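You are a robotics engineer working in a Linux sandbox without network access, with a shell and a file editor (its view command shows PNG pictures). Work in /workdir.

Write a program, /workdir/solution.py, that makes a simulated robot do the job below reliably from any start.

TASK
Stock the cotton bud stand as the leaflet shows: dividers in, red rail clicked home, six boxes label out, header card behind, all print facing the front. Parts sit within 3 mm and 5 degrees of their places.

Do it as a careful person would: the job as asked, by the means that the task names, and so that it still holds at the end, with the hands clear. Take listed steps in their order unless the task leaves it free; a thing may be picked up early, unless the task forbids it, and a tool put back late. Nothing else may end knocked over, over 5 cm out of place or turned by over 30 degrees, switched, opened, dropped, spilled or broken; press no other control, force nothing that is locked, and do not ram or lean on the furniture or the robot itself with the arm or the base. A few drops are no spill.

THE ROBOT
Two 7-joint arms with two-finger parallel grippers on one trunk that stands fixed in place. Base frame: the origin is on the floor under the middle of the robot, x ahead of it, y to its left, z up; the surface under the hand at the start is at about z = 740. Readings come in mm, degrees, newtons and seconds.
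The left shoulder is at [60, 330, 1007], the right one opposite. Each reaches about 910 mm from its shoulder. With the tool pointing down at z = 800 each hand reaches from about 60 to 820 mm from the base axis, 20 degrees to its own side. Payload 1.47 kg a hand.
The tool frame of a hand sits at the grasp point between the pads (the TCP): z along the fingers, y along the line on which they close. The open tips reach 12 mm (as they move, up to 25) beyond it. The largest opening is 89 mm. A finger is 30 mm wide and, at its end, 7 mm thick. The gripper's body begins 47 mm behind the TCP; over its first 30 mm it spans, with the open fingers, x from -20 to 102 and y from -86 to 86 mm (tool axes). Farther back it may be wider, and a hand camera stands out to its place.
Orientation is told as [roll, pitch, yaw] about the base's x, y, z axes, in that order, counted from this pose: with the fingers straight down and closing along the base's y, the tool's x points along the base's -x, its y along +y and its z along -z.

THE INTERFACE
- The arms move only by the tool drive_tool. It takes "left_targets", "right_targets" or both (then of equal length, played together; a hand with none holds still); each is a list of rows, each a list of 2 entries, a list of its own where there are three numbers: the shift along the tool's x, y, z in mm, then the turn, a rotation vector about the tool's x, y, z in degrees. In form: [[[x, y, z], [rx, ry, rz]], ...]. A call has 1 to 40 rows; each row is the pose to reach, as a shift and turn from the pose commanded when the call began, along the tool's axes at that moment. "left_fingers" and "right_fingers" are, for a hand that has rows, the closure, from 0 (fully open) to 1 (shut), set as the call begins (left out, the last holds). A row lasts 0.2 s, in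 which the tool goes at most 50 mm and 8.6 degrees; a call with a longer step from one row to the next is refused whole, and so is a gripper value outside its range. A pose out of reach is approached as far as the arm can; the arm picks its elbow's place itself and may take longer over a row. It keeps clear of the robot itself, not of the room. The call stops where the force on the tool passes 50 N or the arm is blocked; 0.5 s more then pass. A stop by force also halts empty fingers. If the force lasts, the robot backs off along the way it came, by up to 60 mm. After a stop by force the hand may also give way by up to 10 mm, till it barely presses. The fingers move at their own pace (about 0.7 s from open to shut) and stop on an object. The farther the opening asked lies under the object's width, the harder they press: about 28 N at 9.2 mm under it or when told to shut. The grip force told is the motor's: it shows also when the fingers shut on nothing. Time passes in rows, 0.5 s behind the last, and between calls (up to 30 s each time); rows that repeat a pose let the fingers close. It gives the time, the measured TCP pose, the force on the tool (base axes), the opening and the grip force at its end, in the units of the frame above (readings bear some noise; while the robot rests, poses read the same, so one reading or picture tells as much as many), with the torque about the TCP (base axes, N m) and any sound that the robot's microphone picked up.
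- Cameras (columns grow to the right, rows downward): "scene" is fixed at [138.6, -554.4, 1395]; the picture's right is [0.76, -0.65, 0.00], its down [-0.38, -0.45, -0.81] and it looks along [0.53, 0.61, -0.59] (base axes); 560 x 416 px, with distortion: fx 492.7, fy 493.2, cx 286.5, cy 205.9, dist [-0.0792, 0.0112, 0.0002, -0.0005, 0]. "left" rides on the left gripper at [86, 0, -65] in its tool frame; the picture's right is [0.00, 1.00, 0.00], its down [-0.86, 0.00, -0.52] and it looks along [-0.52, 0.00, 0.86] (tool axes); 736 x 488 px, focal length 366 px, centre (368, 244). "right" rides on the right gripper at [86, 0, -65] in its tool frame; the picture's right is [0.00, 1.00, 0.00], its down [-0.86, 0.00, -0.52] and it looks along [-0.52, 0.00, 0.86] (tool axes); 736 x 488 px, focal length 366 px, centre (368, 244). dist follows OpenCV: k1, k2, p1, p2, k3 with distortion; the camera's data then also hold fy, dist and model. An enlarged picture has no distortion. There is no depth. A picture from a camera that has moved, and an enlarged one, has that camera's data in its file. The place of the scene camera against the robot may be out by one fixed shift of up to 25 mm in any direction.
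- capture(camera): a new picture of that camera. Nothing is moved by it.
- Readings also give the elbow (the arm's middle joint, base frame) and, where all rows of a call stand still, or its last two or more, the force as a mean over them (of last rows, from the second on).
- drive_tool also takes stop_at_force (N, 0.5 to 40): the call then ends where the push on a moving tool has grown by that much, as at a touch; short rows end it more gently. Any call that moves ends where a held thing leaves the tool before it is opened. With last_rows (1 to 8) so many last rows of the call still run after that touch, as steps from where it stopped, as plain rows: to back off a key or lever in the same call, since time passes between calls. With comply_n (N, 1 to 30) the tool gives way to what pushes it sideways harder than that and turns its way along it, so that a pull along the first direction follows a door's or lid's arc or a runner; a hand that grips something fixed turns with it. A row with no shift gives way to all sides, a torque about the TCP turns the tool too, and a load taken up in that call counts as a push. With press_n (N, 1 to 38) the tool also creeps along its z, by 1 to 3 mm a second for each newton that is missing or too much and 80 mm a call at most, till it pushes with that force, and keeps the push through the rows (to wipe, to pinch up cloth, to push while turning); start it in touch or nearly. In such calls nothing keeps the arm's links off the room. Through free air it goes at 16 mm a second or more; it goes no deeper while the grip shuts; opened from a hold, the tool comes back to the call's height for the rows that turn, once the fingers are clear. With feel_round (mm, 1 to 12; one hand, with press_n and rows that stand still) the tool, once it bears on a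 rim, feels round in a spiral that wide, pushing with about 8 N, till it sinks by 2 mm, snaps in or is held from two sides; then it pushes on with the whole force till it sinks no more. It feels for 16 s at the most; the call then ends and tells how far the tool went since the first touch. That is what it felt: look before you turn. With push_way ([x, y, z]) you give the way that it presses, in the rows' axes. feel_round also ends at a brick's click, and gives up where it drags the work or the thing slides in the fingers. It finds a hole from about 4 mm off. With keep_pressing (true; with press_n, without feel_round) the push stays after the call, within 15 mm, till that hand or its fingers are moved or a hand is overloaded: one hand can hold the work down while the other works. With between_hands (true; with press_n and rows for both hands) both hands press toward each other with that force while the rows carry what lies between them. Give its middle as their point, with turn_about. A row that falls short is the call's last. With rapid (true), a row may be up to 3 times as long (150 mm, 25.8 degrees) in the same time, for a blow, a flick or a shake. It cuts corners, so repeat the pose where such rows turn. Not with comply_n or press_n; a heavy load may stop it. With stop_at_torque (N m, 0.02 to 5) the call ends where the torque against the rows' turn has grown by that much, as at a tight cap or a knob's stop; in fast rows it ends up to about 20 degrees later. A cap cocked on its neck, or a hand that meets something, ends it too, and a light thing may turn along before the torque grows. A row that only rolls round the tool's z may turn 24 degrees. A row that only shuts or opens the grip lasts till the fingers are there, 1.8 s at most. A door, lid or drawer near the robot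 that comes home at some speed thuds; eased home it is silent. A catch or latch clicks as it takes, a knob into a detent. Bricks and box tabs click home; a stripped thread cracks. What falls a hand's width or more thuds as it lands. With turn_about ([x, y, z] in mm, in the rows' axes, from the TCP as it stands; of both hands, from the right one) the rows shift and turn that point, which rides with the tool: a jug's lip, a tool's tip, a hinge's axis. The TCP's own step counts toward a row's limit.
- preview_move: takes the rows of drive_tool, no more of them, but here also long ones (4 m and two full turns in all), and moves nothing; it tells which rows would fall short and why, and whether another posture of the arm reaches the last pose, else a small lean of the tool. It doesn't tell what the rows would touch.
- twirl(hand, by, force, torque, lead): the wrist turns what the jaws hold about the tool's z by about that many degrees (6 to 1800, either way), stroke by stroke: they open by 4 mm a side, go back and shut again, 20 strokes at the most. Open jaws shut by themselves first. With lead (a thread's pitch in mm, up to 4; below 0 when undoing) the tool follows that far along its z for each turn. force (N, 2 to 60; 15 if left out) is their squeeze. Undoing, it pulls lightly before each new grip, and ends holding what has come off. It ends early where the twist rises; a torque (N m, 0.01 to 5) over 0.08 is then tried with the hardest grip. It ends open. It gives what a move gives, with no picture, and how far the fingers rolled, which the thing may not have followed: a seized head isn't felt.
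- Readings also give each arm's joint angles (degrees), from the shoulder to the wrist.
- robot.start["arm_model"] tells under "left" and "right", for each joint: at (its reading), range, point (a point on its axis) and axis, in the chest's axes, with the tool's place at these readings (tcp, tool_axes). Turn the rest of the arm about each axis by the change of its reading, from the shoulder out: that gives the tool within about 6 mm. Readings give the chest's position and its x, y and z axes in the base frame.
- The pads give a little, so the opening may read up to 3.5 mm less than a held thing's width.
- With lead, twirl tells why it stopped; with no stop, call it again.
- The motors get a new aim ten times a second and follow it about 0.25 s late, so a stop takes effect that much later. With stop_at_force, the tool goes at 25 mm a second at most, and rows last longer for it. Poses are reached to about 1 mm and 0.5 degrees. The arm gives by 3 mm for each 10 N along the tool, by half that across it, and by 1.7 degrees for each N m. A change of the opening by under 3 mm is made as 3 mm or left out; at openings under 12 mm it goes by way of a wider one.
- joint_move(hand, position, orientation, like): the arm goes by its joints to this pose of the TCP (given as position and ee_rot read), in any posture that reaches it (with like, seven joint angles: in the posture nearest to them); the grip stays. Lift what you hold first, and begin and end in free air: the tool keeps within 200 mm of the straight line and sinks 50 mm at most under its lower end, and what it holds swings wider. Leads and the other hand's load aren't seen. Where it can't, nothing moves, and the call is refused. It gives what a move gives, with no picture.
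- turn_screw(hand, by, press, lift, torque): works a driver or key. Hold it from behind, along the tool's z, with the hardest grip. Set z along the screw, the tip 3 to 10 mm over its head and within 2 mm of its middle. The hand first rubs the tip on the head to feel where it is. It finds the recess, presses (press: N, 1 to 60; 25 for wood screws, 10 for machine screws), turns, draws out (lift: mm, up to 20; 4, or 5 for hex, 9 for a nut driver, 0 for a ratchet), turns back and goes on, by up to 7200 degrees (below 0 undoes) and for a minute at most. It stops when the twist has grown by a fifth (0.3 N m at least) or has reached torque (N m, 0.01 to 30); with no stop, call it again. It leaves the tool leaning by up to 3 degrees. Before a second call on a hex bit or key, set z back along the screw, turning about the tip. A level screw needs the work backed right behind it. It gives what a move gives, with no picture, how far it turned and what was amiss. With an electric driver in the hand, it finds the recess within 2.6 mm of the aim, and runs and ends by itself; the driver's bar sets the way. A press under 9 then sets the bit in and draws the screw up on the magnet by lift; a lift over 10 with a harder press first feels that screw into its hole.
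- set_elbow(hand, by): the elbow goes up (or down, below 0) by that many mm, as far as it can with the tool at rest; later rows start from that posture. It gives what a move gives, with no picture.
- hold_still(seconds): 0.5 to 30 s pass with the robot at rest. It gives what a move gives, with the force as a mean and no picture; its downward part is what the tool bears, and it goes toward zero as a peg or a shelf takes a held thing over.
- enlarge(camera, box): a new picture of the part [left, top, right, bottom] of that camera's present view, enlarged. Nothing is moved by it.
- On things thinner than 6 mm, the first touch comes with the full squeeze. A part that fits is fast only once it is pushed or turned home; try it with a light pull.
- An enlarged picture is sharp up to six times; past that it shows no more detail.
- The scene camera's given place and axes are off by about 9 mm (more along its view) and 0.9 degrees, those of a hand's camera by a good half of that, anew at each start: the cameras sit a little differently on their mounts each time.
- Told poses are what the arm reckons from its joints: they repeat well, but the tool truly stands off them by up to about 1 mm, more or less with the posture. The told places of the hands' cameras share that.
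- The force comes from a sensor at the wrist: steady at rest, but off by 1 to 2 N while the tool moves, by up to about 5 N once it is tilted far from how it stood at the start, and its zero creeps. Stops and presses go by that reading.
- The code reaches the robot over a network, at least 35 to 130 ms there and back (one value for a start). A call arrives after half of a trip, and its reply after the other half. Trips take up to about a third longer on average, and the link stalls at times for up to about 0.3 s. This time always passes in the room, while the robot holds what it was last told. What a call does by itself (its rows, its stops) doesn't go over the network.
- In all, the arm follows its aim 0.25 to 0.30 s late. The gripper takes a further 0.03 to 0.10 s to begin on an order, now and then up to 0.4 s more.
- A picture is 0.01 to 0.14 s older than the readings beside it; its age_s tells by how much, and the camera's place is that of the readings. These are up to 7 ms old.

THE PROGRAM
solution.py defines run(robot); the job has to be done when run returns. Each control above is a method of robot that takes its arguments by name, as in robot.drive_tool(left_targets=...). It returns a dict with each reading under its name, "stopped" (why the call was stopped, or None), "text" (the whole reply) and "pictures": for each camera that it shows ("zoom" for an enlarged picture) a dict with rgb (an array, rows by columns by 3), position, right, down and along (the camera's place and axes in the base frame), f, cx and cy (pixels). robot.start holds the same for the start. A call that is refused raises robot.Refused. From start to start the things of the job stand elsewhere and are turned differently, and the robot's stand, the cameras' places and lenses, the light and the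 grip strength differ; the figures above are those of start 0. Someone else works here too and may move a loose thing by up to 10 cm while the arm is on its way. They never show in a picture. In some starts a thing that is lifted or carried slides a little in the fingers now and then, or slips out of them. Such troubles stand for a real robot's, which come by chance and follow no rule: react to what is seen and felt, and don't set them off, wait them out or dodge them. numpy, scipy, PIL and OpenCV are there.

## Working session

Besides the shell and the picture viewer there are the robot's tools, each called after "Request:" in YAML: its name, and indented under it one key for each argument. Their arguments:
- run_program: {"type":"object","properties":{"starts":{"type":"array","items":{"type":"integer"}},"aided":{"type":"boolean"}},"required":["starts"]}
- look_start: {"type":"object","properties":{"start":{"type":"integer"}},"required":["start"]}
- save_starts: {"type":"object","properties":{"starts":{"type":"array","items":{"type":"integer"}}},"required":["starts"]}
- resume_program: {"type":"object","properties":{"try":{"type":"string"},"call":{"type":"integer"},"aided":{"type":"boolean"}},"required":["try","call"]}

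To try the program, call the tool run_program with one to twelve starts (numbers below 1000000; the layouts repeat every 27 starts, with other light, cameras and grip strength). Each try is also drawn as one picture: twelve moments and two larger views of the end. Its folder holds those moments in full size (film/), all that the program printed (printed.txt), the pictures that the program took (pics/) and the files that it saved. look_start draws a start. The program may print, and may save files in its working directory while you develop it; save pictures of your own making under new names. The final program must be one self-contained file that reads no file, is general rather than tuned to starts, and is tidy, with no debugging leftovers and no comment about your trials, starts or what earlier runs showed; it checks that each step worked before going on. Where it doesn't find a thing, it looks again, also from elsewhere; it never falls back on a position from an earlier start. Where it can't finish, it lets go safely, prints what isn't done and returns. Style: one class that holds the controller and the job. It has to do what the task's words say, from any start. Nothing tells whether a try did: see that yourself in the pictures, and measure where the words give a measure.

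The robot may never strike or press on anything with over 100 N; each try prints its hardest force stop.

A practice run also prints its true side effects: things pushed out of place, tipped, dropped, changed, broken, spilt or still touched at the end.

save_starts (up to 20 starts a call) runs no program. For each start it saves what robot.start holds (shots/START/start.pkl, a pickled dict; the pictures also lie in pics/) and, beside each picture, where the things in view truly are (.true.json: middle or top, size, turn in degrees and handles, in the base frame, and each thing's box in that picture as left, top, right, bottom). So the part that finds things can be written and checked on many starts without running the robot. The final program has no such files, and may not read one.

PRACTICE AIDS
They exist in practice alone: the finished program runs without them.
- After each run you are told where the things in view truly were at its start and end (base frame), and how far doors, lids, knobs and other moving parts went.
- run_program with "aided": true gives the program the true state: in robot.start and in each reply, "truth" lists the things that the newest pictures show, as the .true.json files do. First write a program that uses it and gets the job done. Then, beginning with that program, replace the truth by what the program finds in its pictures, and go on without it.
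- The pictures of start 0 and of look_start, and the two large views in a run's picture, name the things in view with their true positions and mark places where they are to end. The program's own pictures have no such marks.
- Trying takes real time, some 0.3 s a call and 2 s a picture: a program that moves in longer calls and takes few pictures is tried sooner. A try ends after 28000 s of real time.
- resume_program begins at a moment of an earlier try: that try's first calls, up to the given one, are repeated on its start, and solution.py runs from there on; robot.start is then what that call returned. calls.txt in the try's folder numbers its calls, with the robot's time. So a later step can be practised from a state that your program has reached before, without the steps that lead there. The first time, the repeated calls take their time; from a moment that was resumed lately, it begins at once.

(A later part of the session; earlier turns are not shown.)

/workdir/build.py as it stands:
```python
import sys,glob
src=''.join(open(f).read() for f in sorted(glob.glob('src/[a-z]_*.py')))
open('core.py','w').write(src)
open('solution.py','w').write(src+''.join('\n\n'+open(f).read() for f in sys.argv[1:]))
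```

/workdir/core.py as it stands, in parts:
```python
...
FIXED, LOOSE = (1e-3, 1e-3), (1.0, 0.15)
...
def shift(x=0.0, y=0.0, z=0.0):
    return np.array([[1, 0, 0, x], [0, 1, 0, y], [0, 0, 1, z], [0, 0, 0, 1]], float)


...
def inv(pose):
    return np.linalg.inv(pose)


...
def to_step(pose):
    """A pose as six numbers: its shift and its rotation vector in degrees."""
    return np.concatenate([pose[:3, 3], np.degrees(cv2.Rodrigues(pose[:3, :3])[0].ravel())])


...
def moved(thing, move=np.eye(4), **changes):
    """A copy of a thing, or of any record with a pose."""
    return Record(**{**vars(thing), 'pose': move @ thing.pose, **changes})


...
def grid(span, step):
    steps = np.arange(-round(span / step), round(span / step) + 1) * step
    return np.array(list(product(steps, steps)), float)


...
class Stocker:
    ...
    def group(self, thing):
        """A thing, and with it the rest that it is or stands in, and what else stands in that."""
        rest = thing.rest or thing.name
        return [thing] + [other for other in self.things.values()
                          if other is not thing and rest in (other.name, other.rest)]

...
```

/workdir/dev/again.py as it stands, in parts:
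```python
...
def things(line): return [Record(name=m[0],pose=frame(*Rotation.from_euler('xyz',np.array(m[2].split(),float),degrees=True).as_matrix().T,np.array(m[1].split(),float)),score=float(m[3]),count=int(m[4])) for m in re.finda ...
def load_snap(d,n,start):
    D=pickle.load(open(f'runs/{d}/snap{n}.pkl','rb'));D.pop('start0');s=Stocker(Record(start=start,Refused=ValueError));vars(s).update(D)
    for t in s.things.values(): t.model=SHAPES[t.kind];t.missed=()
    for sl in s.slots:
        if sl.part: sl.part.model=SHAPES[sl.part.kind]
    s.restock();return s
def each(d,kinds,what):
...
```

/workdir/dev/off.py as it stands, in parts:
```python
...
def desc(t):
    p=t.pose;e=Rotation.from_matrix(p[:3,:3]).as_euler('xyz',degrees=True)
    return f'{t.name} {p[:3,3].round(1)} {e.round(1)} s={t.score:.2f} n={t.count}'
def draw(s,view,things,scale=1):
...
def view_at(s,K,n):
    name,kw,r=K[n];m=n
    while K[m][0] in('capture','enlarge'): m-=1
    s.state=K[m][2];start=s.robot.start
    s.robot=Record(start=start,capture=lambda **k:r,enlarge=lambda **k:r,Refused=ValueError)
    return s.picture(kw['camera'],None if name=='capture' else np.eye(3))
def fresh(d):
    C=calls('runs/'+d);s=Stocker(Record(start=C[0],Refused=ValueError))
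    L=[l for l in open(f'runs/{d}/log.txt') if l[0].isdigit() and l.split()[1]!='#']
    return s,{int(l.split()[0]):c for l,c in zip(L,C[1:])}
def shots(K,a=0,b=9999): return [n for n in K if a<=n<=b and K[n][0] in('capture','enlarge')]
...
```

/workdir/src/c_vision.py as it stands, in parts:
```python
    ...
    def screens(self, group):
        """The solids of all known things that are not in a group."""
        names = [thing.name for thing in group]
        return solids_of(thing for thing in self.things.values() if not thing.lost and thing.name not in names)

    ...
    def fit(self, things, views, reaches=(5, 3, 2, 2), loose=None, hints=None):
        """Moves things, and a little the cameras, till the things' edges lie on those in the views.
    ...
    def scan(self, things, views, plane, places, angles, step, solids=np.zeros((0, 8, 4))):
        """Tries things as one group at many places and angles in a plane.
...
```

```bash
cd /workdir && cat src/g_mending.py
```

```text
    # ---- Finding what was moved or fell ----

    def lay(self, part, pose):
        """Notes where a part was let go or found, away from its rest."""
        standing = part.kind == 'box' and pose[2, 2] > 0.998 and abs(pose[2, 3] - TABLE) < 3
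        vars(part).update(vars(self.thing(part.kind, pose, part.name)))
        if not standing:
            vars(part).update(astray=True, pivot=part.model.middle, slack=FREE)

    def back_off(self):
        """Lets things come to rest, and raises a hand that is down among them."""
        self.settle(1.5)
        for hand in HANDS:
            self.aimed[hand] = self.tool(hand)
            mover, around = self.traveller(hand).bulk, self.obstacles(hand)
            if self.tool(hand)[2, 3] < TABLE + 230:
                for way in (60 * Z, -40 * self.tool(hand)[:3, 2]):
                    tools = between(self.tool(hand), shift(*way) @ self.tool(hand), 10, 5)
                    if clearance(mover, tools, around) > min(clearance(mover, [self.tool(hand)], around) - 1.5, 3):
                        self.play(hand, tools, touch=8)
                        break

    def circle(self, target, round_):
        """Views of a place from all sides that the nearer free hand gets to."""
        hand = 'left' if target[1] > self.things['stand'].pose[1, 3] - 60 else 'right'
        hand = OTHER[hand] if self.holds(hand) else hand
        self.watch(OTHER[hand])
        self.fingers(hand, FULL_OPENING)
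        views = []
        for bearing, out in ((-110, 200), (-50, 210), (10, 230), (65, 210), (125, 170), (0, 20)):
            eye = target + carry(turn(Z, -SIDE[hand] * (bearing + 25 * round_)), (-out, 0, 350 - out / 3))
            with suppress(RuntimeError):
                views.append(self.look(hand, target, eye + 70 * (round_ % 2) * Z, 180))
        if len(views) < 3:
            raise RuntimeError(f'the {hand} camera has too few places to look from')
        return views

    def review(self, views):
        """Follows the things that have moved a little; gives those that no longer show where they were."""
        missed = []
        for thing in self.things.values():
            if thing.lost or thing.kind == 'leaflet' or self.held and self.held.part is thing:
                continue
            seen = moved(thing)
            self.fit([seen], views)
            if seen.count > 200:
                if seen.score < 0.65:
                    seen, = self.refine([thing], views, 20, 9)
                if seen.score > 0.6:
                    thing.pose = seen.pose
                else:
                    missed.append(thing)
        return missed

    def fits_in(self, group):
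        """Whether things, as found, stay out of all the others; the stand has slots and so is let be."""
        names = [thing.name for thing in group]
        others = [other for other in self.things.values() if not other.lost and other.name not in names]
        return all(distance(centre(thing), solids_of(others)) > 0 and clearance(thing.model, [thing.pose], joined(
            [(other.model, other.pose) for other in others if other.kind != 'stand'])) > -4 for thing in group)

    def find_slid(self, thing, views):
        """Looks for a thing, with its rest, standing nearby on the table; tells whether it is there."""
        base = levelled(thing.pose)
        x, y = base[:2, 3]
        if thing.kind == 'box':
            group, yaws = [self.thing('box', name=thing.name)], np.arange(0, 360, 10)
        else:
            group = [moved(each, inv(base)) for each in self.group(thing)]
            yaws = np.degrees(np.arctan2(base[1, 0], base[0, 0])) + np.arange(-30, 31, 3)
        for copies in self.search(group, views, ((x - 150, x + 150), (y - 150, y + 150)), yaws):
            self.note('slid?', *copies)
            if (min(copy.score for copy in copies) > 0.68 and self.fits_in(copies)
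                    and self.right_way_round(copies[0], views)[2, 2] > 0):
                for copy in self.seat(copies, views):
                    vars(self.things[copy.name]).update(vars(copy), lost=False, sought=0)
                return True
        return False

    @staticmethod
    def segments(view):
        """The straight edges in a view, each as the pixels of its ends."""
        red, green, _ = cv2.split(view.image)
        detector = cv2.createLineSegmentDetector(cv2.LSD_REFINE_STD, 0.8, 0.8, 1.2)
        found = [detector.detect(np.clip(channel, 0, 255).astype(np.uint8))[0]
                 for channel in (190 * np.sqrt(view.image.mean(2)), 128 + 80 * (red - green))]
        ends = np.vstack([each for each in found if each is not None]).reshape(-1, 2, 2) + 0.125
        return ends[np.linalg.norm(ends[:, 1] - ends[:, 0], axis=1) > 16]

    @staticmethod
    def crossings(views, segments):
        """The stretches of line over the table that a segment of one view and one of another would share."""
        eyes = [view.camera[:3, 3] for view in views]
        rays = [np.dstack([(ends - view.centre) / view.f, np.ones((len(ends), 2))]) @ view.camera[:3, :3].T
                for view, ends in zip(views, segments)]
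        planes, found = [unit(np.cross(ray[:, 0], ray[:, 1])) for ray in rays], []
        for i, j in combinations(range(len(views)), 2):
            a, b = np.nonzero(np.abs(planes[i] @ planes[j].T) < 0.94)
            along, ends = unit(np.cross(planes[i][a], planes[j][b]))[:, None], []
            for own, other, ray, plane in ((i, j, rays[i][a], planes[j][b]), (j, i, rays[j][b], planes[i][a])):
                depth = (plane @ (eyes[other] - eyes[own]))[:, None] / ((ray * plane[:, None]).sum(2) + 1e-9)
                ends.append(eyes[own] + ray * depth[..., None])
            spans = np.sort(((ends - ends[0][:, :1]) * along).sum(3), axis=2)
            shared = np.column_stack([spans[..., 0].max(0), spans[..., 1].min(0)])
            lines = ends[0][:, :1] + shared[..., None] * along
            found.append(lines[(np.diff(shared)[:, 0] > np.maximum(14, 0.3 * np.ptp(spans, axis=(0, 2))))
                               & (np.abs(lines - (600, 0, TABLE + 116)) < (420, 750, 115)).all((1, 2))])
        return np.vstack(found)

    def strokes(self, views):
        """The straight edges in space that three views or more agree on and no known thing explains."""
        segments = [self.segments(view) for view in views]
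        lines = self.crossings(views, segments)
        nearest, agreement = np.zeros((2, len(lines), len(views)))
        for (k, ends), first in product(enumerate(segments), range(0, len(lines), 1000)):
            some, along = slice(first, first + 1000), ends[:, 1] - ends[:, 0]
            pixels = np.float32(self.project(views[k], lines[some])[0].transpose(1, 0, 2))
            u, v = (pixels @ np.float32(axis.T) - np.float32((ends[:, 0] * axis).sum(1))
                    for axis in (unit(along), unit(along[:, ::-1] * (-1, 1))))
            overlap = np.minimum(u.max(0), np.linalg.norm(along, axis=1)) - np.maximum(u.min(0), 0)
            match = np.clip(2 * overlap / (np.abs(u[0] - u[1]) + 1), 0, 1) / (1 + (v ** 2).sum(0) ** 2 / 9)
            nearest[some, k], agreement[some, k] = match.argmax(1), match.max(1)
        worth = (agreement.sum(1) - 2) * np.linalg.norm(lines[:, 1] - lines[:, 0], axis=1) ** 0.25
        solids, used, chosen = self.screens([]), set(), []
        for i in np.argsort(-worth)[:(agreement.sum(1) > 2.6).sum()]:
            own = {(k, nearest[i, k]) for k in np.nonzero(agreement[i] > 0.45)[0]} - used
            if len(own) > 2:
                used |= own
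                if np.median(distance(np.linspace(*lines[i], 7), solids)) > 2.2:
                    chosen.append(i)
        return lines[chosen]

    @staticmethod
    def angles(lines):
        """For each two lines at an angle: a frame where they pass, and their angle, gap and extents from there."""
        frames, measures = [], []
        for (p, p_end), (q, q_end) in product(lines, lines):
            a, b = unit(p_end - p), unit(q_end - q)
            if abs(a @ b) < 0.87:
                normal = unit(np.cross(a, b))
                s, t, apart = np.linalg.solve(np.column_stack([a, -b, normal]), q - p)
                frames.append(frame(a, np.cross(normal, a), normal, p + s * a + apart / 2 * normal))
                measures.append((np.degrees(np.arccos(a @ b)), apart, s, t, (p_end - p) @ a - s, (q_end - q) @ b - t))
        return np.reshape(frames, (-1, 4, 4)), np.reshape(measures, (-1, 6))

    def guesses(self, model, lines):
        """The poses in which two edges of a shape cover two of these lines, those first that cover more."""
        frames, measures = self.angles(np.vstack([model.lines, model.lines[:, ::-1]]))
        poses = [frames[:0]]
        for seen, measure in zip(*self.angles(lines[:110])):
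            spare = measures - measure
            poses.append(seen @ inv(frames[(np.abs(spare[:, :2]) < (4, 2.5)).all(1) & (spare[:, 2:] > -7).all(1)]))
        poses = np.concatenate(poses)
        poses = poses[(poses[:, 2, :3] @ model.corners.T).min(1) + poses[:, 2, 3] > TABLE - 4]
        if not len(poses):
            return poses
        rounded = np.c_[poses[:, :3] @ (*model.middle, 1) / 4, poses[:, :3, :2].reshape(-1, 6) * 12].round()
        poses = poses[np.unique(rounded, axis=0, return_index=True)[1]]
        seen, own = (np.vstack([np.linspace(a, b, int(np.linalg.norm(b - a) / step) + 2) for a, b in each])
                     for each, step in ((lines, 5), (model.lines, 12)))
        misses = KDTree(seen).query([carry(pose, own) for pose in poses], distance_upper_bound=4)[0]
        return poses[np.argsort(-np.clip(4.5 - misses, 0, 2).sum(1))]

    def find_fallen(self, thing, views):
        """Looks for a thing that may lie or lean anyhow; tells whether it is there."""
        model, solids, rated, found = thing.model, self.screens([]), [], []
        core = model.middle + 0.85 * (model.rims[::3] - model.middle)
        free = (pose for pose in self.guesses(model, self.strokes(views))
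                if distance(carry(pose, core), solids).min() > -8)
        for pose in islice(free, 250):
            guess = moved(thing, pose=pose, pivot=model.middle, slack=FREE)
            rated.append((self.scan([guess], views, shift(*centre(guess)), np.zeros((1, 2)), [0], 0, solids), guess))
        for _, guess in sorted(rated, key=lambda each: -each[0][0][0]):
            if len(found) < 12 and all(max(gap(guess.pose, other.pose)) > 6 for other in found):
                self.fit([guess], views, (6, 4, 3))
                guess.pose = self.right_way_round(guess, views, 0.1)
                self.fit([guess], views, (4, 3, 2, 2))
                found.append(guess)
        for guess in sorted(found, key=lambda guess: -guess.score * guess.count / (guess.count + 100)):
            self.note('fallen?', guess)
            if guess.score > 0.64 and guess.count > 150 and self.fits_in([guess]):
                self.lay(thing, guess.pose)
                return True
        return False

    def locate(self, thing, views):
        """Finds a lost thing in the views: in its place after all, slid along the table, or fallen."""
        for slot in self.slots:
            if slot.part is thing and self.admit(slot, views):
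                return True
        standing = thing.kind == 'box' or not thing.astray
        found = standing and self.find_slid(thing, views) or thing.kind != 'stand' and self.find_fallen(thing, views)
        for slot in self.slots:
            if found and slot.part is thing:
                slot.part = None
        return found

    def sort_out(self, thing, views):
        """Finds a lost thing and what it may have knocked about; tells whether the thing itself is found."""
        doubtful = [other for other in self.review(views) if other.kind != 'stand']
        for other in doubtful:
            other.lost = True
        found = self.locate(thing, views)
        for other in doubtful:
            other.lost = False
        for other in self.review(views):
            other.lost = True
            self.locate(other, views)
            other.lost = False
        return found

    def find_again(self, thing):
        """Looks for a lost thing, each time from or at another place."""
        around = ((0, 0), (0, 0), (-170, 0), (-40, 190), (-40, -190))[thing.sought % 5]
        views = self.circle(np.r_[centre(thing)[:2] + around, TABLE + 40], thing.sought)
        thing.sought += 1
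        if not self.sort_out(thing, views):
            raise RuntimeError(f'the {thing.name} is not to be found')

    # ---- Changing the hold ----

    def meeting(self, grasp):
        """Where both hands can hold the held part, the other one with this grasp: each one's pose and posture."""
        giver, part = self.held.hand, self.held.part
        grips = {giver: self.held.grasp, OTHER[giver]: grasp}
        left, right = (grips[hand].tool for hand in HANDS)
        facing = Rotation.align_vectors([(0, -1, -0.8), (0, 1, -0.8), Y], [
            unit(left[:3, 2]), unit(right[:3, 2]), (left - right)[:3, 3] / 200 + 1e-3])[0].as_matrix()
        around = self.obstacles(giver, arm=False)
        for pitch, yaw, ahead in product((-30, 0, -60, 30, -85), (0, 25, -25), (480, 400, 560)):
            pose = (shift(ahead, 0, TABLE + 340) @ turn(Z, yaw) @ turn(Y, pitch) @ frame(*facing.T, 0 * X)
                    @ shift(*-(left + right)[:3, 3] / 2))
            tools = {hand: [pose @ grips[hand].tool @ shift(z=-back) for back in (0, 90)] for hand in HANDS}
            if clearance(part.model, [pose], around, 30) < 30:
                continue
            first = self.posture_for(giver, tools[giver], around)
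            if first is None:
                continue
            beside = joined([(around, np.eye(4)), (self.limb(giver, first, grips[giver].width), np.eye(4))])
            second = self.posture_for(OTHER[giver], tools[OTHER[giver]][::-1], beside)
            if second is not None:
                return (tools[giver][0], first), (tools[OTHER[giver]][1], second)
        return None

    def handovers(self, slot):
        """Grasps for the free hand beside the holding one; last come those that only leave the part's top free."""
        held, taker, ways = self.held, OTHER[self.held.hand], self.ways_into(slot)
        giver = joined([(gripper(held.grasp.width + 14), held.grasp.tool)])
        around = self.obstacles(taker, held.part.name, arm=False)
        options = [grasp for grasp in grasps(slot.kind, True)
                   if grasp.width == held.part.model.thickness and grasp.depth > 12]
        tools = np.array([grasp.tool for grasp in options])
        interim = tools[:, 2, 2] > 0.2
        costs = np.where(interim, 50, self.effort(taker, ways[0], tools)) + [grasp.cost for grasp in options]
        for i in np.argsort(costs)[:np.isfinite(costs).sum()]:
            entry = between(tools[i] @ shift(z=-90), tools[i], 15, 5)
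            if (clearance(gripper(options[i].width + 20), entry, giver, 18) >= 18
                    and (interim[i] or self.way_for(taker, slot.kind, options[i], ways, around, 3))):
                yield options[i]

    def hand_over(self, slot):
        """Passes the held plate to the other hand."""
        giver, part, taker = self.held.hand, self.held.part, OTHER[self.held.hand]
        for grasp in islice(self.handovers(slot), 40):
            meeting = self.meeting(grasp)
            if meeting:
                break
        else:
            raise RuntimeError(f'the {part.name} cannot be handed over')
        self.note('hand over', to_step(self.held.grasp.tool), to_step(grasp.tool))
        self.go_home(taker)
        self.fingers(taker, grasp.width + 20)
        self.travel(giver, *meeting[0])
        self.travel(taker, *meeting[1])
        self.settle()
        self.regard([self.picture(giver), self.picture(taker)])
        held, tool = self.held, part.pose @ grasp.tool
        if gap(self.tool(taker), tool @ shift(z=-90))[1] > 30:
            raise RuntimeError(f'the {part.name} is held another way round')
        take = Record(tools=[tool @ shift(z=-90), tool], opening=grasp.width + 20, way=Record(lean=0))
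        self.move(taker, take.tools[0], pace=6, touch=6)
        self.pinch(taker, part, grasp, take)
        self.let_go(held, held.grasp.width + 14)
        self.go_home(giver)
```

```bash
cd /workdir && cat dev/again.py dev/off.py dev/rec.py dev/try1.py dev/chaos.py dev/sub.py res.sh lg.sh t.py
```

```text
"""python -m dev.again KINDS WHAT runs... : repeats the logged close looks / measurements / checks with the present code"""
from dev.off import *
import re
T=r'\[([a-z0-9 ]+?) \[([^]]*)\] \[([^]]*)\] s=([\d.]+) n=(\d+)\]'
def things(line): return [Record(name=m[0],pose=frame(*Rotation.from_euler('xyz',np.array(m[2].split(),float),degrees=True).as_matrix().T,np.array(m[1].split(),float)),score=float(m[3]),count=int(m[4])) for m in re.findall(T,line)]
def load_snap(d,n,start):
    D=pickle.load(open(f'runs/{d}/snap{n}.pkl','rb'));D.pop('start0');s=Stocker(Record(start=start,Refused=ValueError));vars(s).update(D)
    for t in s.things.values(): t.model=SHAPES[t.kind];t.missed=()
    for sl in s.slots:
        if sl.part: sl.part.model=SHAPES[sl.part.kind]
    s.restock();return s
def each(d,kinds,what):
    s0,K=fresh(d);start=s0.robot.start
    sn=sorted(int(f.split('snap')[1][:-4]) for f in glob.glob(f'runs/{d}/snap*.pkl'));hand=tool=None;looked={}
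    for line in open(f'runs/{d}/log.txt'):
        w=line.split()
        if len(w)<3 or w[1]!='#': continue
        n=int(w[0])
        if w[2]=='plan':
            hand=re.search(r' (left|right) [\d.]+ ',line).group(1);depth,width=map(float,line.split('[')[0].split()[-2:])
        if w[2] not in('close','measured','check'): continue
        old=things(line);part=old[1] if w[2]=='measured' else old[0]
        if w[2] not in what or not any(k in part.name for k in kinds): continue
        s=load_snap(d,max(m for m in sn if m<n),start)
        if part.name not in s.things: continue
        p=s.things[part.name]
        if w[2]=='close':
            if gap(p.pose,part.pose)[0]>150: continue
            new=s.refine(s.group(p),[view_at(s,K,n)])[0]
        else:
            if K[n][0]!='enlarge' or K[n-1][0]!='capture': continue
            hand=K[n-1][1]['camera'];V=[view_at(s,K,m) for m in(n-1,n)];feed=list(V);s.picture=lambda *a:feed.pop(0);s.settle=lambda:None
            notes=[];s.note=lambda *a:notes.append(a)
            if w[2]=='measured':
                s.things['stand'].pose=old[0].pose
                step=np.array(line.rsplit('[',1)[1].strip('] \n').split(),float);s.lay(p,part.pose@inv(from_step(step))) if p.astray else None;p.pose=part.pose@inv(from_step(step));p.rest=None
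                s.held=Record(hand=hand,part=p,grasp=Record(tool=inv(p.pose)@s.tool(hand),depth=depth,width=width))
                try: s.measure()
                except RuntimeError as e: print('  ',e)
                new=[a for a in notes if a[0]=='measured'][-1][2]
            else:
                slot=next(sl for sl in s.slots if sl.sits is None);slot.part=p;s.lay(p,s.things['stand'].pose@slot.place);s.held=None
                s.sits(slot,s.sight_stand(hand));new=[a for a in notes if a[0]=='check'][-1][1]
        yield n,w[2],part,new,s
if __name__=='__main__':
    kinds,what=sys.argv[1].split(','),sys.argv[2].split(',')
    for d in sys.argv[3:]:
        d=d.split('/')[-1]
        for n,k,old,new,s in each(d,kinds,what):
            print(d,n,k,old.name,f'{old.score:.2f}/{old.count} -> {new.score:.2f}/{new.count}',to_step(inv(old.pose)@new.pose).round(1),flush=True)
import sys,time,pickle;sys.path.insert(0,'.')
from core import *
np.set_printoptions(precision=2,suppress=True,linewidth=200)
def calls(d):
    f=open(d+'/calls.pkl','rb');out=[]
    while True:
        try: out.append(pickle.load(f))
        except EOFError: return out
def alltruth(C):
    T={}
    for c in [C[0]]+[c[2] for c in C[1:]]:
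        for t in (c.get('truth') if isinstance(c,dict) else None) or []: T[t['name'],tuple(t['centre'])]=t
    return list(T.values())
def load(d):
    C=calls(d);s=Stocker(Record(start=C[0],Refused=ValueError));V,s.white,_=pickle.load(open(d+'/views.pkl','rb'))
    V=[Record(**dict(v,image=(v['image']/s.white[v['hand']]).astype('f4'))) for v in V]
    return s,V,alltruth(C)
def desc(t):
    p=t.pose;e=Rotation.from_matrix(p[:3,:3]).as_euler('xyz',degrees=True)
    return f'{t.name} {p[:3,3].round(1)} {e.round(1)} s={t.score:.2f} n={t.count}'
def draw(s,view,things,scale=1):
    im=np.clip(view.image*s.white[view.hand],0,255).astype('u1')[:,:,::-1].copy();im=cv2.resize(im,None,fx=scale,fy=scale,interpolation=cv2.INTER_CUBIC)
    sol=np.vstack([solids_of(things),view.hands])
    for t in things:
        seen=s.sight(t,view,sol);k=s.framed(view,seen.pixels)
        if not k.any(): continue
        seen=Record(**{a:b[k] for a,b in vars(seen).items()});o,w=s.match(view,seen,2)
        for p,g in zip(seen.pixels,(np.abs(o)<1)&(w>.02)): cv2.circle(im,tuple(((p+.5)*scale-.5).round().astype(int).tolist()),1 if scale>1 else 0,(0,255,0) if g else (0,0,255),-1)
    return im
def restore(d,snapfile,base=None):
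    """a Stocker as in a snapshot, and the calls by their number"""
    C=calls('runs/'+d);D=pickle.load(open('runs/'+snapfile,'rb'));s=Stocker(Record(start=D.pop('start0'),Refused=ValueError));vars(s).update(D)
    first=int(open(f'runs/{d}/log.txt').readline().split()[0])
    L=[l for l in open(f'runs/{d}/log.txt') if l[0].isdigit() and l.split()[1]!='#']
    return s,{int(l.split()[0]):c for l,c in zip(L,C[1:])}
def view_at(s,K,n):
    name,kw,r=K[n];m=n
    while K[m][0] in('capture','enlarge'): m-=1
    s.state=K[m][2];start=s.robot.start
    s.robot=Record(start=start,capture=lambda **k:r,enlarge=lambda **k:r,Refused=ValueError)
    return s.picture(kw['camera'],None if name=='capture' else np.eye(3))
def fresh(d):
    C=calls('runs/'+d);s=Stocker(Record(start=C[0],Refused=ValueError))
    L=[l for l in open(f'runs/{d}/log.txt') if l[0].isdigit() and l.split()[1]!='#']
    return s,{int(l.split()[0]):c for l,c in zip(L,C[1:])}
def shots(K,a=0,b=9999): return [n for n in K if a<=n<=b and K[n][0] in('capture','enlarge')]
import glob
def drops(): return sorted(glob.glob('runs/*/drop*.pkl'),key=lambda f:(f.split('/')[1],int(f.split('drop')[1][:-4])))
def drop(f):
    D=pickle.load(open(f.replace('drop','snap'),'rb'));s=Stocker(Record(start=D.pop('start0'),Refused=ValueError));vars(s).update(D)
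    V,name,T=pickle.load(open(f,'rb'))
    for v in V: v.image=v.image.astype('f4')
    for t in s.things.values(): t.model=SHAPES[t.kind];t.sought=0;t.missed=()
    for sl in s.slots:
        if sl.part: sl.part.model=SHAPES[sl.part.kind]
    s.restock()
    return s,V,s.things[name],T
def rgb(s,v): return np.clip(v.image*s.white[v.hand],0,255).astype('u1')[:,:,::-1].copy()
import pickle, time, traceback
np.set_printoptions(precision=2, suppress=True, linewidth=200)
class Rec:
    """records every call and reply for offline replay"""
    def __init__(s, robot):
        s.robot = robot; s.Refused = robot.Refused; s.start = robot.start; s.n = 0; s.truth = robot.start.get('truth')
        s.f = open('calls.pkl', 'wb'); pickle.dump(robot.start, s.f); s.log = open('log.txt', 'w')
    def __getattr__(s, name):
        def call(**kw):
            s.n += 1
            try:
                r = getattr(s.robot, name)(**kw)
            except s.Refused as e:
                pickle.dump((name, kw, str(e)), s.f); s.f.flush(); s.say('REFUSED', name, e); raise
            pickle.dump((name, kw, r), s.f); s.f.flush()
            if r.get('truth'): s.truth = r['truth']
            h = kw.get('hand') or kw.get('camera') or ('left' if 'left_targets' in kw else 'right' if 'right_targets' in kw else None)
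            if name in ('capture', 'enlarge') or not h: s.say(' ', name, h or '')
            else:
                extra = [l for l in r['text'].split('\n') if 'heard' in l.lower() or 'click' in l.lower() or 'thud' in l.lower() or 'short' in l.lower()]
                s.say(' ', name, h, 't', r['time_s'], r[h + '_position'], r[h + '_ee_rot'], 'q', [round(a) for a in r[h + '_joint angles']], 'F', r[h + '_wrist_force'], 'w', r[h + '_grip_width'], r[h + '_grip_force'], (r['stopped'] or '')[:70], extra or '')
            return r
        return call
    def say(s, *a):
        print(s.n, *a, file=s.log, flush=True)
def desc(t):
    if isinstance(t, Record) and hasattr(t, 'pose'):
        p = t.pose; e = Rotation.from_matrix(p[:3, :3]).as_euler('xyz', degrees=True)
        return f'[{t.name} {p[:3,3].round(1)} {e.round(1)} s={t.score:.2f} n={t.count}]'
    return round(t, 2) if isinstance(t, float) else t
def snap(s, r, **more):
    pickle.dump(dict({k: v for k, v in vars(s).items() if k not in ('robot', 'note', 'state', 'dropping', 'draw_stand')}, start0=r.start, **more), open(f'snap{r.n}.pkl', 'wb'))
RESUME = None
import os, builtins
cv2.setNumThreads(1)
try:
    import threadpoolctl; threadpoolctl.threadpool_limits(1)
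except Exception: pass
class Dev(Stocker):
    def note(s, *a): s.robot.say('#', *map(desc, a))
    def advance(s):
        snap(s, s.robot)
        try: return super().advance()
        except Exception: s.note(traceback.format_exc(-3)); raise
def begin(robot, cls):
    r = Rec(robot)
    if RESUME:
        d = pickle.load(open(RESUME, 'rb')); r.start = d.pop('start0'); r.n = int(RESUME.split('snap')[1][:-4])
        s = cls(r); vars(s).update(d); s.state = robot.start
        s.settle(); s.aimed = {h: s.tool(h) for h in HANDS}
    else: s = cls(r)
    return s
def run(robot):
    s = begin(robot, Dev)
    try: s.work()
    finally: print('cpu', round(time.process_time()), 'calls', s.robot.n)
PLANS = {0: [0, 2], 1: [3, 5, 7], 2: [1, 4, 9], 3: [2, 6, 8]}
class Chaos(Dev):
    """practice only: lets parts fall on their way"""
    def pass_along(s, hand, route):
        i = sum(slot.sits is not None for slot in s.slots)
        if not (s.holds(hand) and route and i in s.todo): return super().pass_along(hand, route)
        s.todo.remove(i)
        way = [p for a, b in zip(route.out.way, route.out.way[1:]) for p in between(a, b, 15, 6)] + route.tools[1:]
        back = route.into.way[::-1]; way += [p for a, b in zip(back, back[1:]) for p in between(a, b, 15, 6)]
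        k = s.rng.integers(1, len(way) + 1); held = s.held
        s.play(hand, way[:k]); s.held = None
        s.play(hand, (way[k:] + way[-1:] * 3)[:3], opening=held.grasp.width + 8)
        s.note('DROP', held.part, k, len(way)); s.held = held; s.fingers(hand, 0)
def run(robot):
    s = begin(robot, Chaos)
    if not RESUME:
        s.rng = np.random.default_rng(int(abs(s.robot.start['pictures']['scene']['f']) * 1000))
        s.todo = list(PLANS[CHOICE if CHOICE is not None else int(s.rng.integers(4))]); print('drops', s.todo)
    try: s.work()
    finally: print('cpu', round(time.process_time()), 'calls', s.robot.n)
CHOICE = None
def sub(f,a,b,n=1):
    import glob
    f=glob.glob('src/'+f+'_*.py')[0];s=open(f).read()
    assert s.count(a)>=1,(f,a)
    assert n!=1 or s.count(a)==1,(f,a,s.count(a))
    open(f,'w').write(s.replace(a,b))
def between(f,a,b,new):
    import glob
    f=glob.glob('src/'+f+'_*.py')[0];s=open(f).read();i=s.index(a);j=s.index(b,i) if b else len(s)
    open(f,'w').write(s[:i]+new+s[j:])
#!/bin/bash
# res.sh run call [tail]: build with resume from snapshot
sed "s#^RESUME = None#RESUME = '/workdir/runs/$1/snap$2.pkl'#" ${3:-dev/try1.py} > /tmp/tail.py; python build.py dev/rec.py /tmp/tail.py
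#!/bin/bash
# lg.sh run from to : compact log
grep -v -E 'hold_still|capture|enlarge' runs/$1/log.txt | awk -v a=${2:-0} -v b=${3:-99999} '$1>=a && $1<=b' | sed -E 's/ q \[[^]]*\]//; s/drive_tool/dr/; s/joint_move/jm/; s/  +/ /g; s/\[ /[/g; s/the force on the tool changed.*/TOUCH/' | cut -c1-${W:-230}
from dev.again import *
import core
for n,k,old,new,s in each('034_start61',['card'],['measured']):
    print(n,desc(new))
    if n==417: break
s0,K=fresh('034_start61')
V=[view_at(s,K,m) for m in (416,417)]
st=s.things['stand'];V=s.fit([moved(st)],V,(5,3,2,2),[FIXED,LOOSE])
ims=[]
for dz in (0,-18.7):
    c=moved(new,shift(z=dz));c.slack=np.array([1,.3,1,.2,1,.2]);s.fit([c],V,(5,3,2,2));print(desc(c))
    ims.append(np.hstack([draw(s,v,[c,st][:1],2)[:,::1] for v in V]))
cv2.imwrite('o.png',cv2.resize(np.vstack(ims),None,fx=.65,fy=.65,interpolation=cv2.INTER_AREA))
```

```bash
cd /workdir && for s in 54 74; do echo == $s; grep -n "plan card" runs/034_start$s/log.txt | head -2 | cut -c1-200; done; a=$(grep "plan card" runs/034_start54/log.txt | head -1 | cut -d' ' -f1); W=200 ./lg.sh 034_start54 $a $((a+32)); a=$(grep "plan card" runs/034_start74/log.txt | head -1 | cut -d' ' -f1); W=200 ./lg.sh 034_start74 $a $((a+32))
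```

```text
== 54
93:82 # plan card left 1.12 42 4 [  0.     0.   172.61 180.     0.     0.  ]
== 74
91:80 # plan card left 1.08 42 4 [  0.     0.   172.61 180.     0.     0.  ]
82 # stand 14 [stand [637.7 109.7 739.6] [0.1 -0.1 -92.6] s=0.93 n=925] [-0.62 0.84 1.33 -0.09 0.04 0.05]
82 # check [right divider [633.6 52.4 745.8] [-0.1 -0.1 -2.7] s=0.92 n=158] [0.19 0.11 0.13 -0.06 -0.01 -0.04] 0.0
82 # plan card left 1.12 42 4 [0. 0. 172.61 180. 0. 0. ]
83 dr right t 153.5 [609.2, 55.7, 898.8] [0.1, 1.8, 177.4] F [0.2, 0.0, 0.0] w 18.1 0.0 
84 jm right t 155.4 [562.7, -48.1, 1022.4] [-7.4, -9.3, 112.9] F [0.3, 0.1, 0.4] w 18.1 0.1 
85 jm right t 157.1 [475.7, -145.2, 1083.4] [10.7, -24.7, 42.7] F [0.6, 0.1, 0.6] w 18.1 0.1 
86 dr right t 158.9 [477.0, -145.4, 1084.0] [10.7, -24.7, 42.8] F [0.6, 0.5, 0.8] w 88.8 0.0 
87 dr left t 160.7 [480.4, 365.3, 1081.2] [-20.2, -22.2, -33.1] F [0.2, 1.7, 0.9] w 24.0 0.1 
88 jm left t 163.0 [566.3, 456.0, 1040.8] [8.9, -11.5, -117.7] F [0.0, 0.6, 0.4] w 24.0 0.0 
89 jm left t 165.2 [642.9, 543.4, 981.8] [0.0, 0.0, 162.6] F [-0.3, 0.0, 0.2] w 24.0 0.1 
91 # close look [card [642.2 543.6 745.4] [0.4 0. -17.3] s=0.90 n=64] [card rest [637. 523.9 739.7] [0.1 0. -17.3] s=0.89 n=52] [left divider [629.2 505.9 745.6] [0.1 -0. -17.4] s=0.83 n=101]
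92 dr left t 167.4 [642.7, 543.3, 981.5] [0.0, 0.0, 162.7] F [-0.2, 0.1, 0.1] w 24.0 0.1 
93 dr left t 171.4 [642.2, 543.9, 917.9] [0.0, 0.0, 162.7] F [-0.2, 0.0, 0.2] w 24.0 0.1 
94 dr left t 172.9 [642.2, 544.2, 918.1] [-0.2, 0.0, 162.7] F [0.0, 0.8, 0.2] w 4.1 25.4 
95 dr left t 174.2 [642.5, 543.6, 925.3] [-0.2, 0.0, 162.7] F [0.1, 0.5, -0.6] w 4.1 25.8 
96 dr left t 178.0 [601.6, 556.4, 945.9] [0.0, 14.3, 162.7] F [-0.1, 0.5, -0.3] w 4.1 25.7 
97 dr left t 182.1 [703.5, 524.0, 945.9] [0.0, 14.4, 162.7] F [-0.4, 0.8, 0.0] w 4.1 25.6 
98 dr left t 183.5 [703.7, 524.9, 943.9] [0.1, 14.5, 162.7] F [-2.3, 0.4, 6.3] w 4.1 25.7 
98 # Traceback (most recent call last):
100 dr left t 188.5 [704.0, 524.3, 999.2] [0.1, 14.5, 162.8] F [-0.4, 0.2, -0.2] w 4.1 25.2 
101 dr left t 191.8 [666.8, 502.9, 1058.4] [0.1, 14.5, 162.8] F [-0.2, 0.3, -0.1] w 4.1 25.9 
101 # Traceback (most recent call last):
103 dr left t 198.3 [634.8, 168.5, 1005.2] [-0.1, 0.0, 177.5] F [-0.4, 0.2, -0.6] w 4.1 25.3 
104 jm right t 199.5 [425.5, -113.0, 1052.3] [5.3, -29.8, 39.0] F [0.9, 0.2, 1.1] w 88.8 0.0 
107 # stand 14 [stand [637.2 111.3 739.8] [0. 0. -92.5] s=0.86 n=1382] [-0.15 0.39 0.97 -0.06 0.14 0.03]
107 # measured [stand [637.2 111.3 739.8] [0. 0. -92.5] s=0.99 n=2944] [card [625.6 169.2 827.2] [0.3 4. -2.4] s=0.89 n=143] [-8.99 0.38 -5.3 0.18 3.96 0.13]
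108 dr left t 202.2 [630.7, 170.1, 1011.1] [0.0, 4.0, 177.5] F [-0.1, -0.1, -0.4] w 4.1 26.0 
109 dr left t 204.2 [631.0, 170.1, 985.8] [0.0, 3.9, 177.5] F [-0.3, 0.0, -0.3] w 4.1 25.2 
112 # stand 14 [stand [637.3 111.2 739.7] [0. 0. -92.5] s=0.89 n=1335] [-0.47 0.43 1.05 -0.05 0.16 0.02]
112 # measured [stand [637.3 111.1 739.7] [-0. 0. -92.5] s=0.99 n=2944] [card [634.6 170.5 807.8] [0.3 0. -2.4] s=0.86 n=142] [0.04 0.32 -0.26 0.09 0.07 0.01]
113 dr left t 206.8 [631.0, 170.0, 986.2] [0.0, 4.0, 177.5] F [-0.4, 0.1, -0.2] w 4.1 25.4 
114 dr left t 207.6 [631.0, 167.3, 986.0] [0.0, 4.0, 177.5] F [-0.2, 0.0, -0.5] w 4.1 25.6 
80 # stand 14 [stand [697.2 -2.6 740.4] [-0. 0. -83.9] s=0.98 n=945] [-1.22 0.5 -0.12 0.09 0.11 -0.04]
80 # check [right divider [701.7 -60. 746.4] [-0.2 -0.1 6.1] s=0.88 n=165] [-0.06 0.03 0.01 -0.25 -0.1 -0.07] 0.0
80 # plan card left 1.08 42 4 [0. 0. 172.61 180. 0. 0. ]
81 dr right t 152.7 [676.7, -61.9, 899.5] [-1.2, 2.9, -174.0] F [-0.2, 0.4, -0.3] w 18.0 0.2 
82 jm right t 155.6 [540.2, -257.5, 1078.8] [16.3, -23.6, 36.5] F [-0.6, 0.8, 0.1] w 18.0 0.1 
83 dr right t 157.8 [540.5, -257.8, 1078.4] [16.4, -23.5, 36.6] F [-0.5, 0.5, 0.0] w 88.7 0.1 
84 dr left t 159.6 [541.3, 251.1, 1078.0] [-16.3, -24.0, -36.6] F [-0.1, 0.1, -0.2] w 24.1 0.1 
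85 jm left t 162.7 [675.3, 440.9, 982.3] [-0.1, -0.2, -164.8] F [0.1, -0.2, 0.3] w 24.1 0.0 
87 # close look [card [674.3 440.1 745.8] [0.2 0.2 15.1] s=0.75 n=54] [card rest [680.3 420.8 740.2] [0. 0. 15.1] s=0.91 n=51] [left divider [683.5 401.3 745.6] [-0. 0. 15.1] s=0.84 n=101]
88 dr left t 164.9 [675.1, 440.7, 982.2] [-0.1, -0.2, -164.7] F [0.0, -0.4, 0.2] w 24.1 0.0 
89 dr left t 168.9 [674.8, 440.1, 918.4] [-0.1, -0.2, -164.7] F [-0.3, -0.5, 0.0] w 24.1 0.1 
90 dr left t 170.3 [674.7, 440.5, 918.5] [-0.4, -0.2, -164.6] F [-0.8, 0.8, 0.4] w 4.1 25.7 
91 dr left t 171.5 [674.3, 440.7, 926.5] [-0.3, -0.3, -164.7] F [-0.2, 0.1, -0.5] w 4.1 25.6 
92 dr left t 175.3 [633.7, 429.1, 946.1] [0.0, 14.5, -165.0] F [0.3, 0.1, -0.6] w 4.1 26.2 
93 dr left t 179.5 [735.5, 456.5, 954.4] [0.1, 14.1, -165.1] F [-5.4, -1.2, 10.1] w 4.1 25.7 
93 # Traceback (most recent call last):
95 dr left t 184.5 [736.2, 456.7, 1006.1] [0.1, 14.6, -165.0] F [-0.1, -0.4, -0.6] w 4.1 25.7 
95 # hand over [0. 0. 172.61 180. 0. 0. ] [-39.46 0. 46.3 0. 135. 0. ]
96 jm right t 188.2 [399.9, -329.7, 1160.2] [0.1, 0.2, -180.0] F [-0.3, 0.0, -0.2] w 88.7 0.2 
97 dr right t 190.0 [400.1, -329.6, 1160.1] [0.1, 0.2, -180.0] F [-0.5, 0.0, -0.2] w 23.5 0.2 
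98 dr left t 192.2 [679.5, 440.9, 1029.8] [0.1, 14.5, -165.0] F [0.0, -0.4, -0.7] w 4.1 26.0 
98 # Traceback (most recent call last):
99 # hand over [0. 0. 172.61 180. 0. 0. ] [-39.46 0. 46.3 0. 135. 0. ]
100 dr right t 195.5 [400.1, -329.6, 1160.1] [0.1, 0.2, -180.0] F [-0.2, 0.1, 0.0] w 23.5 0.0 
101 dr left t 196.8 [650.5, 433.3, 1029.8] [0.1, 14.6, -165.0] F [-0.1, -0.3, -0.5] w 4.1 26.0 
102 dr left t 201.8 [459.8, 50.0, 1114.6] [34.9, -28.2, -108.3] F [0.3, 0.0, -1.3] w 4.1 25.8 
103 jm right t 204.7 [456.2, -129.3, 1136.0] [-30.4, -10.2, 95.9] F [-0.9, 0.2, -0.3] w 23.5 0.1 
104 dr right t 205.9 [456.5, -98.7, 1119.3] [-30.4, -10.0, 96.0] F [-0.8, 0.0, 0.0] w 23.5 0.1 
105 dr right t 207.1 [457.0, -69.7, 1119.9] [-30.4, -10.1, 96.0] F [-1.2, 0.2, -0.1] w 23.5 0.1 
108 # measured [stand [697.2 -2.6 740.4] [-0. 0. -83.9] s=0.99 n=2937] [card [533.3 -61.6 988.1] [-37.4 33.5 66.7] s=0.83 n=66] [-13.21 -0.09 -10.69 -0.06 6.85 -0.33]
109 dr right t 209.6 [457.8, -70.4, 1118.1] [-30.6, -4.4, 92.0] F [-0.8, -0.1, -0.3] w 23.5 0.1 
110 dr right t 212.2 [472.8, -67.2, 1091.4] [-30.6, -4.4, 92.1] F [-0.6, 0.0, -0.5] w 23.5 0.0 stopped in row 10 (right hand): TOUCH
111 dr right t 213.4 [472.8, -67.2, 1091.8] [-30.6, -4.4, 92.1] F [-0.8, 0.0, -0.5] w 23.5 0.0 
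112 dr right t 215.2 [456.9, -70.1, 1117.9] [-30.6, -4.4, 92.1] F [-0.9, 0.1, -0.3] w 23.5 0.0 
112 # Traceback (most recent call last):
```

```bash
cd /workdir && grep -E "#" runs/034_start64/log.txt | grep -v -E "stand 14|Traceback" | grep -i rail | cut -c1-260 | head -30; cat runs/034_start64/printed.txt | head
```

```text
47 # [stand [668.9  40.4 740. ] [  0.1  -0.  -99.8] s=0.99 n=2907] [leaflet [921.2  46.4 740.1] [ -0.    0.  -89.2] s=0.88 n=164] [box 1 [ 724.  -225.9  740.1] [ -0.2  -0.  -95.3] s=0.91 n=764] [box 2 [440.6 339.8 739.9] [-0.1  0.  24. ] s=0.87 n=416] [box 3 [
134 # plan rail right 1.95 15 6 [  0.     0.    41.72   0.   180.     0.  ]
142 # close look [rail [465.3  60.8 745.3] [  1.4  -0.  -91.9] s=0.47 n=73] [rail rest [465.3  59.6 739.7] [ -0.1  -0.  -91.9] s=0.89 n=40]
169 # slid? [rail [465.6 120.1 744.6] [ -2.6  -0.  -91.9] s=0.75 n=687] [rail rest [466.7 107.4 739.5] [  0.    0.  -91.9] s=0.73 n=600]
169 # plan rail right 1.95 15 6 [  0.     0.    41.72   0.   180.     0.  ]
175 # close look [rail [467.7 133.2 744.7] [  0.3  -0.  -91.9] s=0.47 n=73] [rail rest [466.9 107.3 739.5] [  0.1   0.  -91.9] s=0.88 n=36]
203 # slid? [rail [463.6  88.1 744.3] [ -4.2  -0.  -91.9] s=0.74 n=745] [rail rest [465.1  60.3 739.2] [  0.2  -0.1 -91.9] s=0.89 n=646]
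203 # plan rail right 1.95 15 6 [  0.     0.    41.72   0.   180.     0.  ]
209 # close look [rail [466.7 104.5 744.4] [  0.2  -0.  -91.9] s=0.49 n=76] [rail rest [465.3  60.4 739.7] [  0.2  -0.  -91.8] s=0.88 n=35]
236 # slid? [rail [463.1  60.5 744.3] [ -3.9   0.  -91.9] s=0.84 n=747] [rail rest [464.1  23.5 739.3] [  0.2  -0.  -91.9] s=0.77 n=630]
236 # plan rail right 1.95 15 6 [  0.     0.    41.72   0.   180.     0.  ]
242 # close look [rail [465.1  60.4 744.7] [  0.3   0.1 -91.9] s=0.67 n=73] [rail rest [464.   23.7 739.6] [  0.2   0.1 -91.8] s=0.88 n=36]
252 # measured [stand [669.1  41.1 740.2] [  0.1   0.  -99.8] s=0.99 n=2907] [rail [593.8  49.5 793.5] [  0.8  -3.6 -99.9] s=0.94 n=188] [ 0.49  0.7  -0.42  0.79 -0.31 -0.07]
258 # measured [stand [669.2  41.  740.1] [  0.2   0.  -99.7] s=0.99 n=2907] [rail [599.1  48.8 771.7] [  0.6  -3.4 -99.7] s=0.93 n=185] [-0.08  0.34  0.48  0.38  0.14  0.11]
275 # check [rail [599.6  52.8 746.9] [ -0.4   0.2 -99.8] s=0.94 n=169] [ 0.26 -0.16  0.67 -0.5   0.1   0.08] 0.49
Setback: the rail is not where it was.
Setback: the rail is not where it was.
Setback: the rail is not where it was.
Setback: the box 2 is not where it was.
The stand is stocked.
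cpu 128 calls 550
```

```bash
cd /workdir && export OMP_NUM_THREADS=1 OPENBLAS_NUM_THREADS=1 && python build.py >/dev/null; ls runs/034_start64/snap*; cat > t.py <<'E'
from dev.again import *
import matplotlib; matplotlib.use('Agg'); import matplotlib.pyplot as plt
d='034_start64';s0,K=fresh(d);start=s0.robot.start
s=load_snap(d,134,start)
fig,ax=plt.subplots(3,1,figsize=(10,9))
for a,(lo,hi) in zip(ax,((143,169),(176,203),(210,236))):
    V=[view_at(s,K,m) for m in shots(K,lo,hi)]
    g=[moved(t) for t in s.group(s.things['rail'])]
    s.fit(g,V);print([desc(t) for t in g])
    xs=np.arange(-130,131,4.)
    for t in g:
        sc=[]
        for x in xs:
            c=moved(t,pose=t.pose@shift(x));c.slack=np.full(6,1e-3);o=[moved(u,t.pose@shift(x)@inv(t.pose),slack=np.full(6,1e-3)) for u in g];s.fit(o,V,(2,));sc.append(o[g.index(t)].score if False else [u.score for u in o if u.name==t.name][0])
        a.plot(xs,sc,label=t.name)
    sc=[s.scan(g,V,g[0].pose,np.array([[x,0.]]),[0],2,s.screens(g))[0][0]/100 for x in xs];a.plot(xs,sc,label='scan');a.legend();a.grid()
    print(to_step(inv(g[0].pose)@s.scan(g,V,g[0].pose,np.c_[xs,0*xs],[0],2,s.screens(g))[0][1]@g[0].pose))
fig.savefig('o.png',dpi=80)
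E
python t.py
```

```text
runs/034_start64/snap0.pkl
runs/034_start64/snap134.pkl
runs/034_start64/snap144.pkl
runs/034_start64/snap177.pkl
runs/034_start64/snap211.pkl
runs/034_start64/snap275.pkl
runs/034_start64/snap332.pkl
runs/034_start64/snap340.pkl
runs/034_start64/snap386.pkl
runs/034_start64/snap415.pkl
runs/034_start64/snap443.pkl
runs/034_start64/snap47.pkl
runs/034_start64/snap474.pkl
runs/034_start64/snap505.pkl
runs/034_start64/snap541.pkl
runs/034_start64/snap548.pkl
runs/034_start64/snap82.pklTraceback (most recent call last):
  File "/workdir/t.py", line 2, in <module>
    import matplotlib; matplotlib.use('Agg'); import matplotlib.pyplot as plt
    ^^^^^^^^^^^^^^^^^
ModuleNotFoundError: No module named 'matplotlib'
```

```bash
cd /workdir && export OMP_NUM_THREADS=1 OPENBLAS_NUM_THREADS=1 && cat > t.py <<'E'
from dev.again import *
np.set_printoptions(linewidth=250)
d='034_start64';s0,K=fresh(d);start=s0.robot.start
s=load_snap(d,134,start)
for (lo,hi) in ((143,169),(176,203),(210,236)):
    V=[view_at(s,K,m) for m in shots(K,lo,hi)]
    g=[moved(t) for t in s.group(s.things['rail'])]
    s.fit(g,V);print([desc(t) for t in g])
    xs=np.array([-120,-90,-60,-45,-30,-20,-12,-8,-4,0,4,8,12,20,30,45,60,90,120.])
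    R=[]
    for x in xs:
        o=[moved(u,g[0].pose@shift(x)@inv(g[0].pose),slack=np.full(6,1e-3)) for u in g];s.fit(o,V,(2,));R.append([u.score for u in o]+[s.scan(g,V,g[0].pose,np.array([[x,0.]]),[0],2,s.screens(g))[0][0]/100])
    print(xs.astype(int));print((np.array(R).T*100).astype(int))
    xs=np.arange(-130,131,2.)
    print(to_step(inv(g[0].pose)@s.scan(g,V,g[0].pose,np.c_[xs,0*xs],[0],2,s.screens(g))[0][1]@g[0].pose))
cv2.imwrite('o.png',np.vstack([np.hstack([draw(s,v,g) for v in V[i:i+2]]) for i in (0,2)]))
E
python t.py
```

```text
['rail [464.7  60.4 744.7] [ -0.5  -0.  -91.9] s=0.88 n=731', 'rail rest [465.1  60.4 739.7] [ -0.    0.  -91.9] s=0.90 n=627']
[-120  -90  -60  -45  -30  -20  -12   -8   -4    0    4    8   12   20   30   45   60   90  120]
[[72 73 75 78 79 79 82 83 85 88 84 81 79 78 75 73 69 64 60]
 [71 71 74 77 78 79 81 81 83 90 82 81 80 77 74 73 69 65 60]
 [59 60 61 64 66 67 70 69 70 76 69 68 66 63 62 60 58 54 50]]
[ 0. -0.  0.  0.  0.  0.]
['rail [464.   60.4 744.6] [ -1.7  -0.  -91.9] s=0.87 n=708', 'rail rest [465.   60.4 739.6] [ -0.   -0.  -91.9] s=0.89 n=649']
[-120  -90  -60  -45  -30  -20  -12   -8   -4    0    4    8   12   20   30   45   60   90  120]
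[[63 63 69 72 76 78 79 81 82 87 82 80 79 77 76 73 71 68 64]
 [63 66 69 73 75 77 79 80 81 89 82 79 79 77 75 73 70 66 62]
 [52 54 57 61 62 65 66 66 70 76 68 67 66 63 63 61 60 56 52]]
[-0.  0.  0.  0.  0.  0.]
['rail [464.4  60.4 744.6] [ -1.4   0.  -91.9] s=0.88 n=719', 'rail rest [465.2  60.6 739.6] [ -0.    0.  -91.9] s=0.90 n=655']
[-120  -90  -60  -45  -30  -20  -12   -8   -4    0    4    8   12   20   30   45   60   90  120]
[[65 66 69 72 75 77 80 81 82 87 82 81 80 78 77 74 72 67 63]
 [66 67 70 73 76 79 80 80 83 89 82 81 79 78 77 74 71 67 62]
 [52 55 58 59 62 64 67 67 69 76 68 67 66 64 63 61 60 56 51]]
[ 0. -0.  0.  0.  0.  0.]
```

```bash
cd /workdir && export OMP_NUM_THREADS=1 OPENBLAS_NUM_THREADS=1 && cat > t.py <<'E'
from dev.again import *
import core
for n,k,old,new,s in each('034_start61',['card'],['measured']):
    print(n,desc(new))
    if n==417: break
del s.picture
s0,K=fresh('034_start61')
V=[view_at(s,K,m) for m in (416,417)]
st=s.things['stand'];V=s.fit([moved(st)],V,(5,3,2,2),[FIXED,LOOSE])
ims=[]
for dz in (0,-18.7):
    c=moved(new,shift(z=dz));c.slack=np.array([1,.3,1,.2,1,.2]);s.fit([c],V,(5,3,2,2));print(desc(c))
    ims.append(np.hstack([draw(s,v,[c,st][:1],2)[:,::1] for v in V]))
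cv2.imwrite('o.png',cv2.resize(np.vstack(ims),None,fx=.55,fy=.55,interpolation=cv2.INTER_AREA))
E
python t.py
```

```text
412 card [727.2 118.5 904.9] [ 12.6  -2.  -88.3] s=0.86 n=109
417 card [725.2 118.4 831.2] [ -0.   -1.9 -88.1] s=0.85 n=41
card [725.2 118.5 831.2] [ -0.   -1.9 -88.1] s=0.85 n=41
card [725.1 117.8 812.6] [ -0.   -2.1 -88. ] s=0.79 n=65
```

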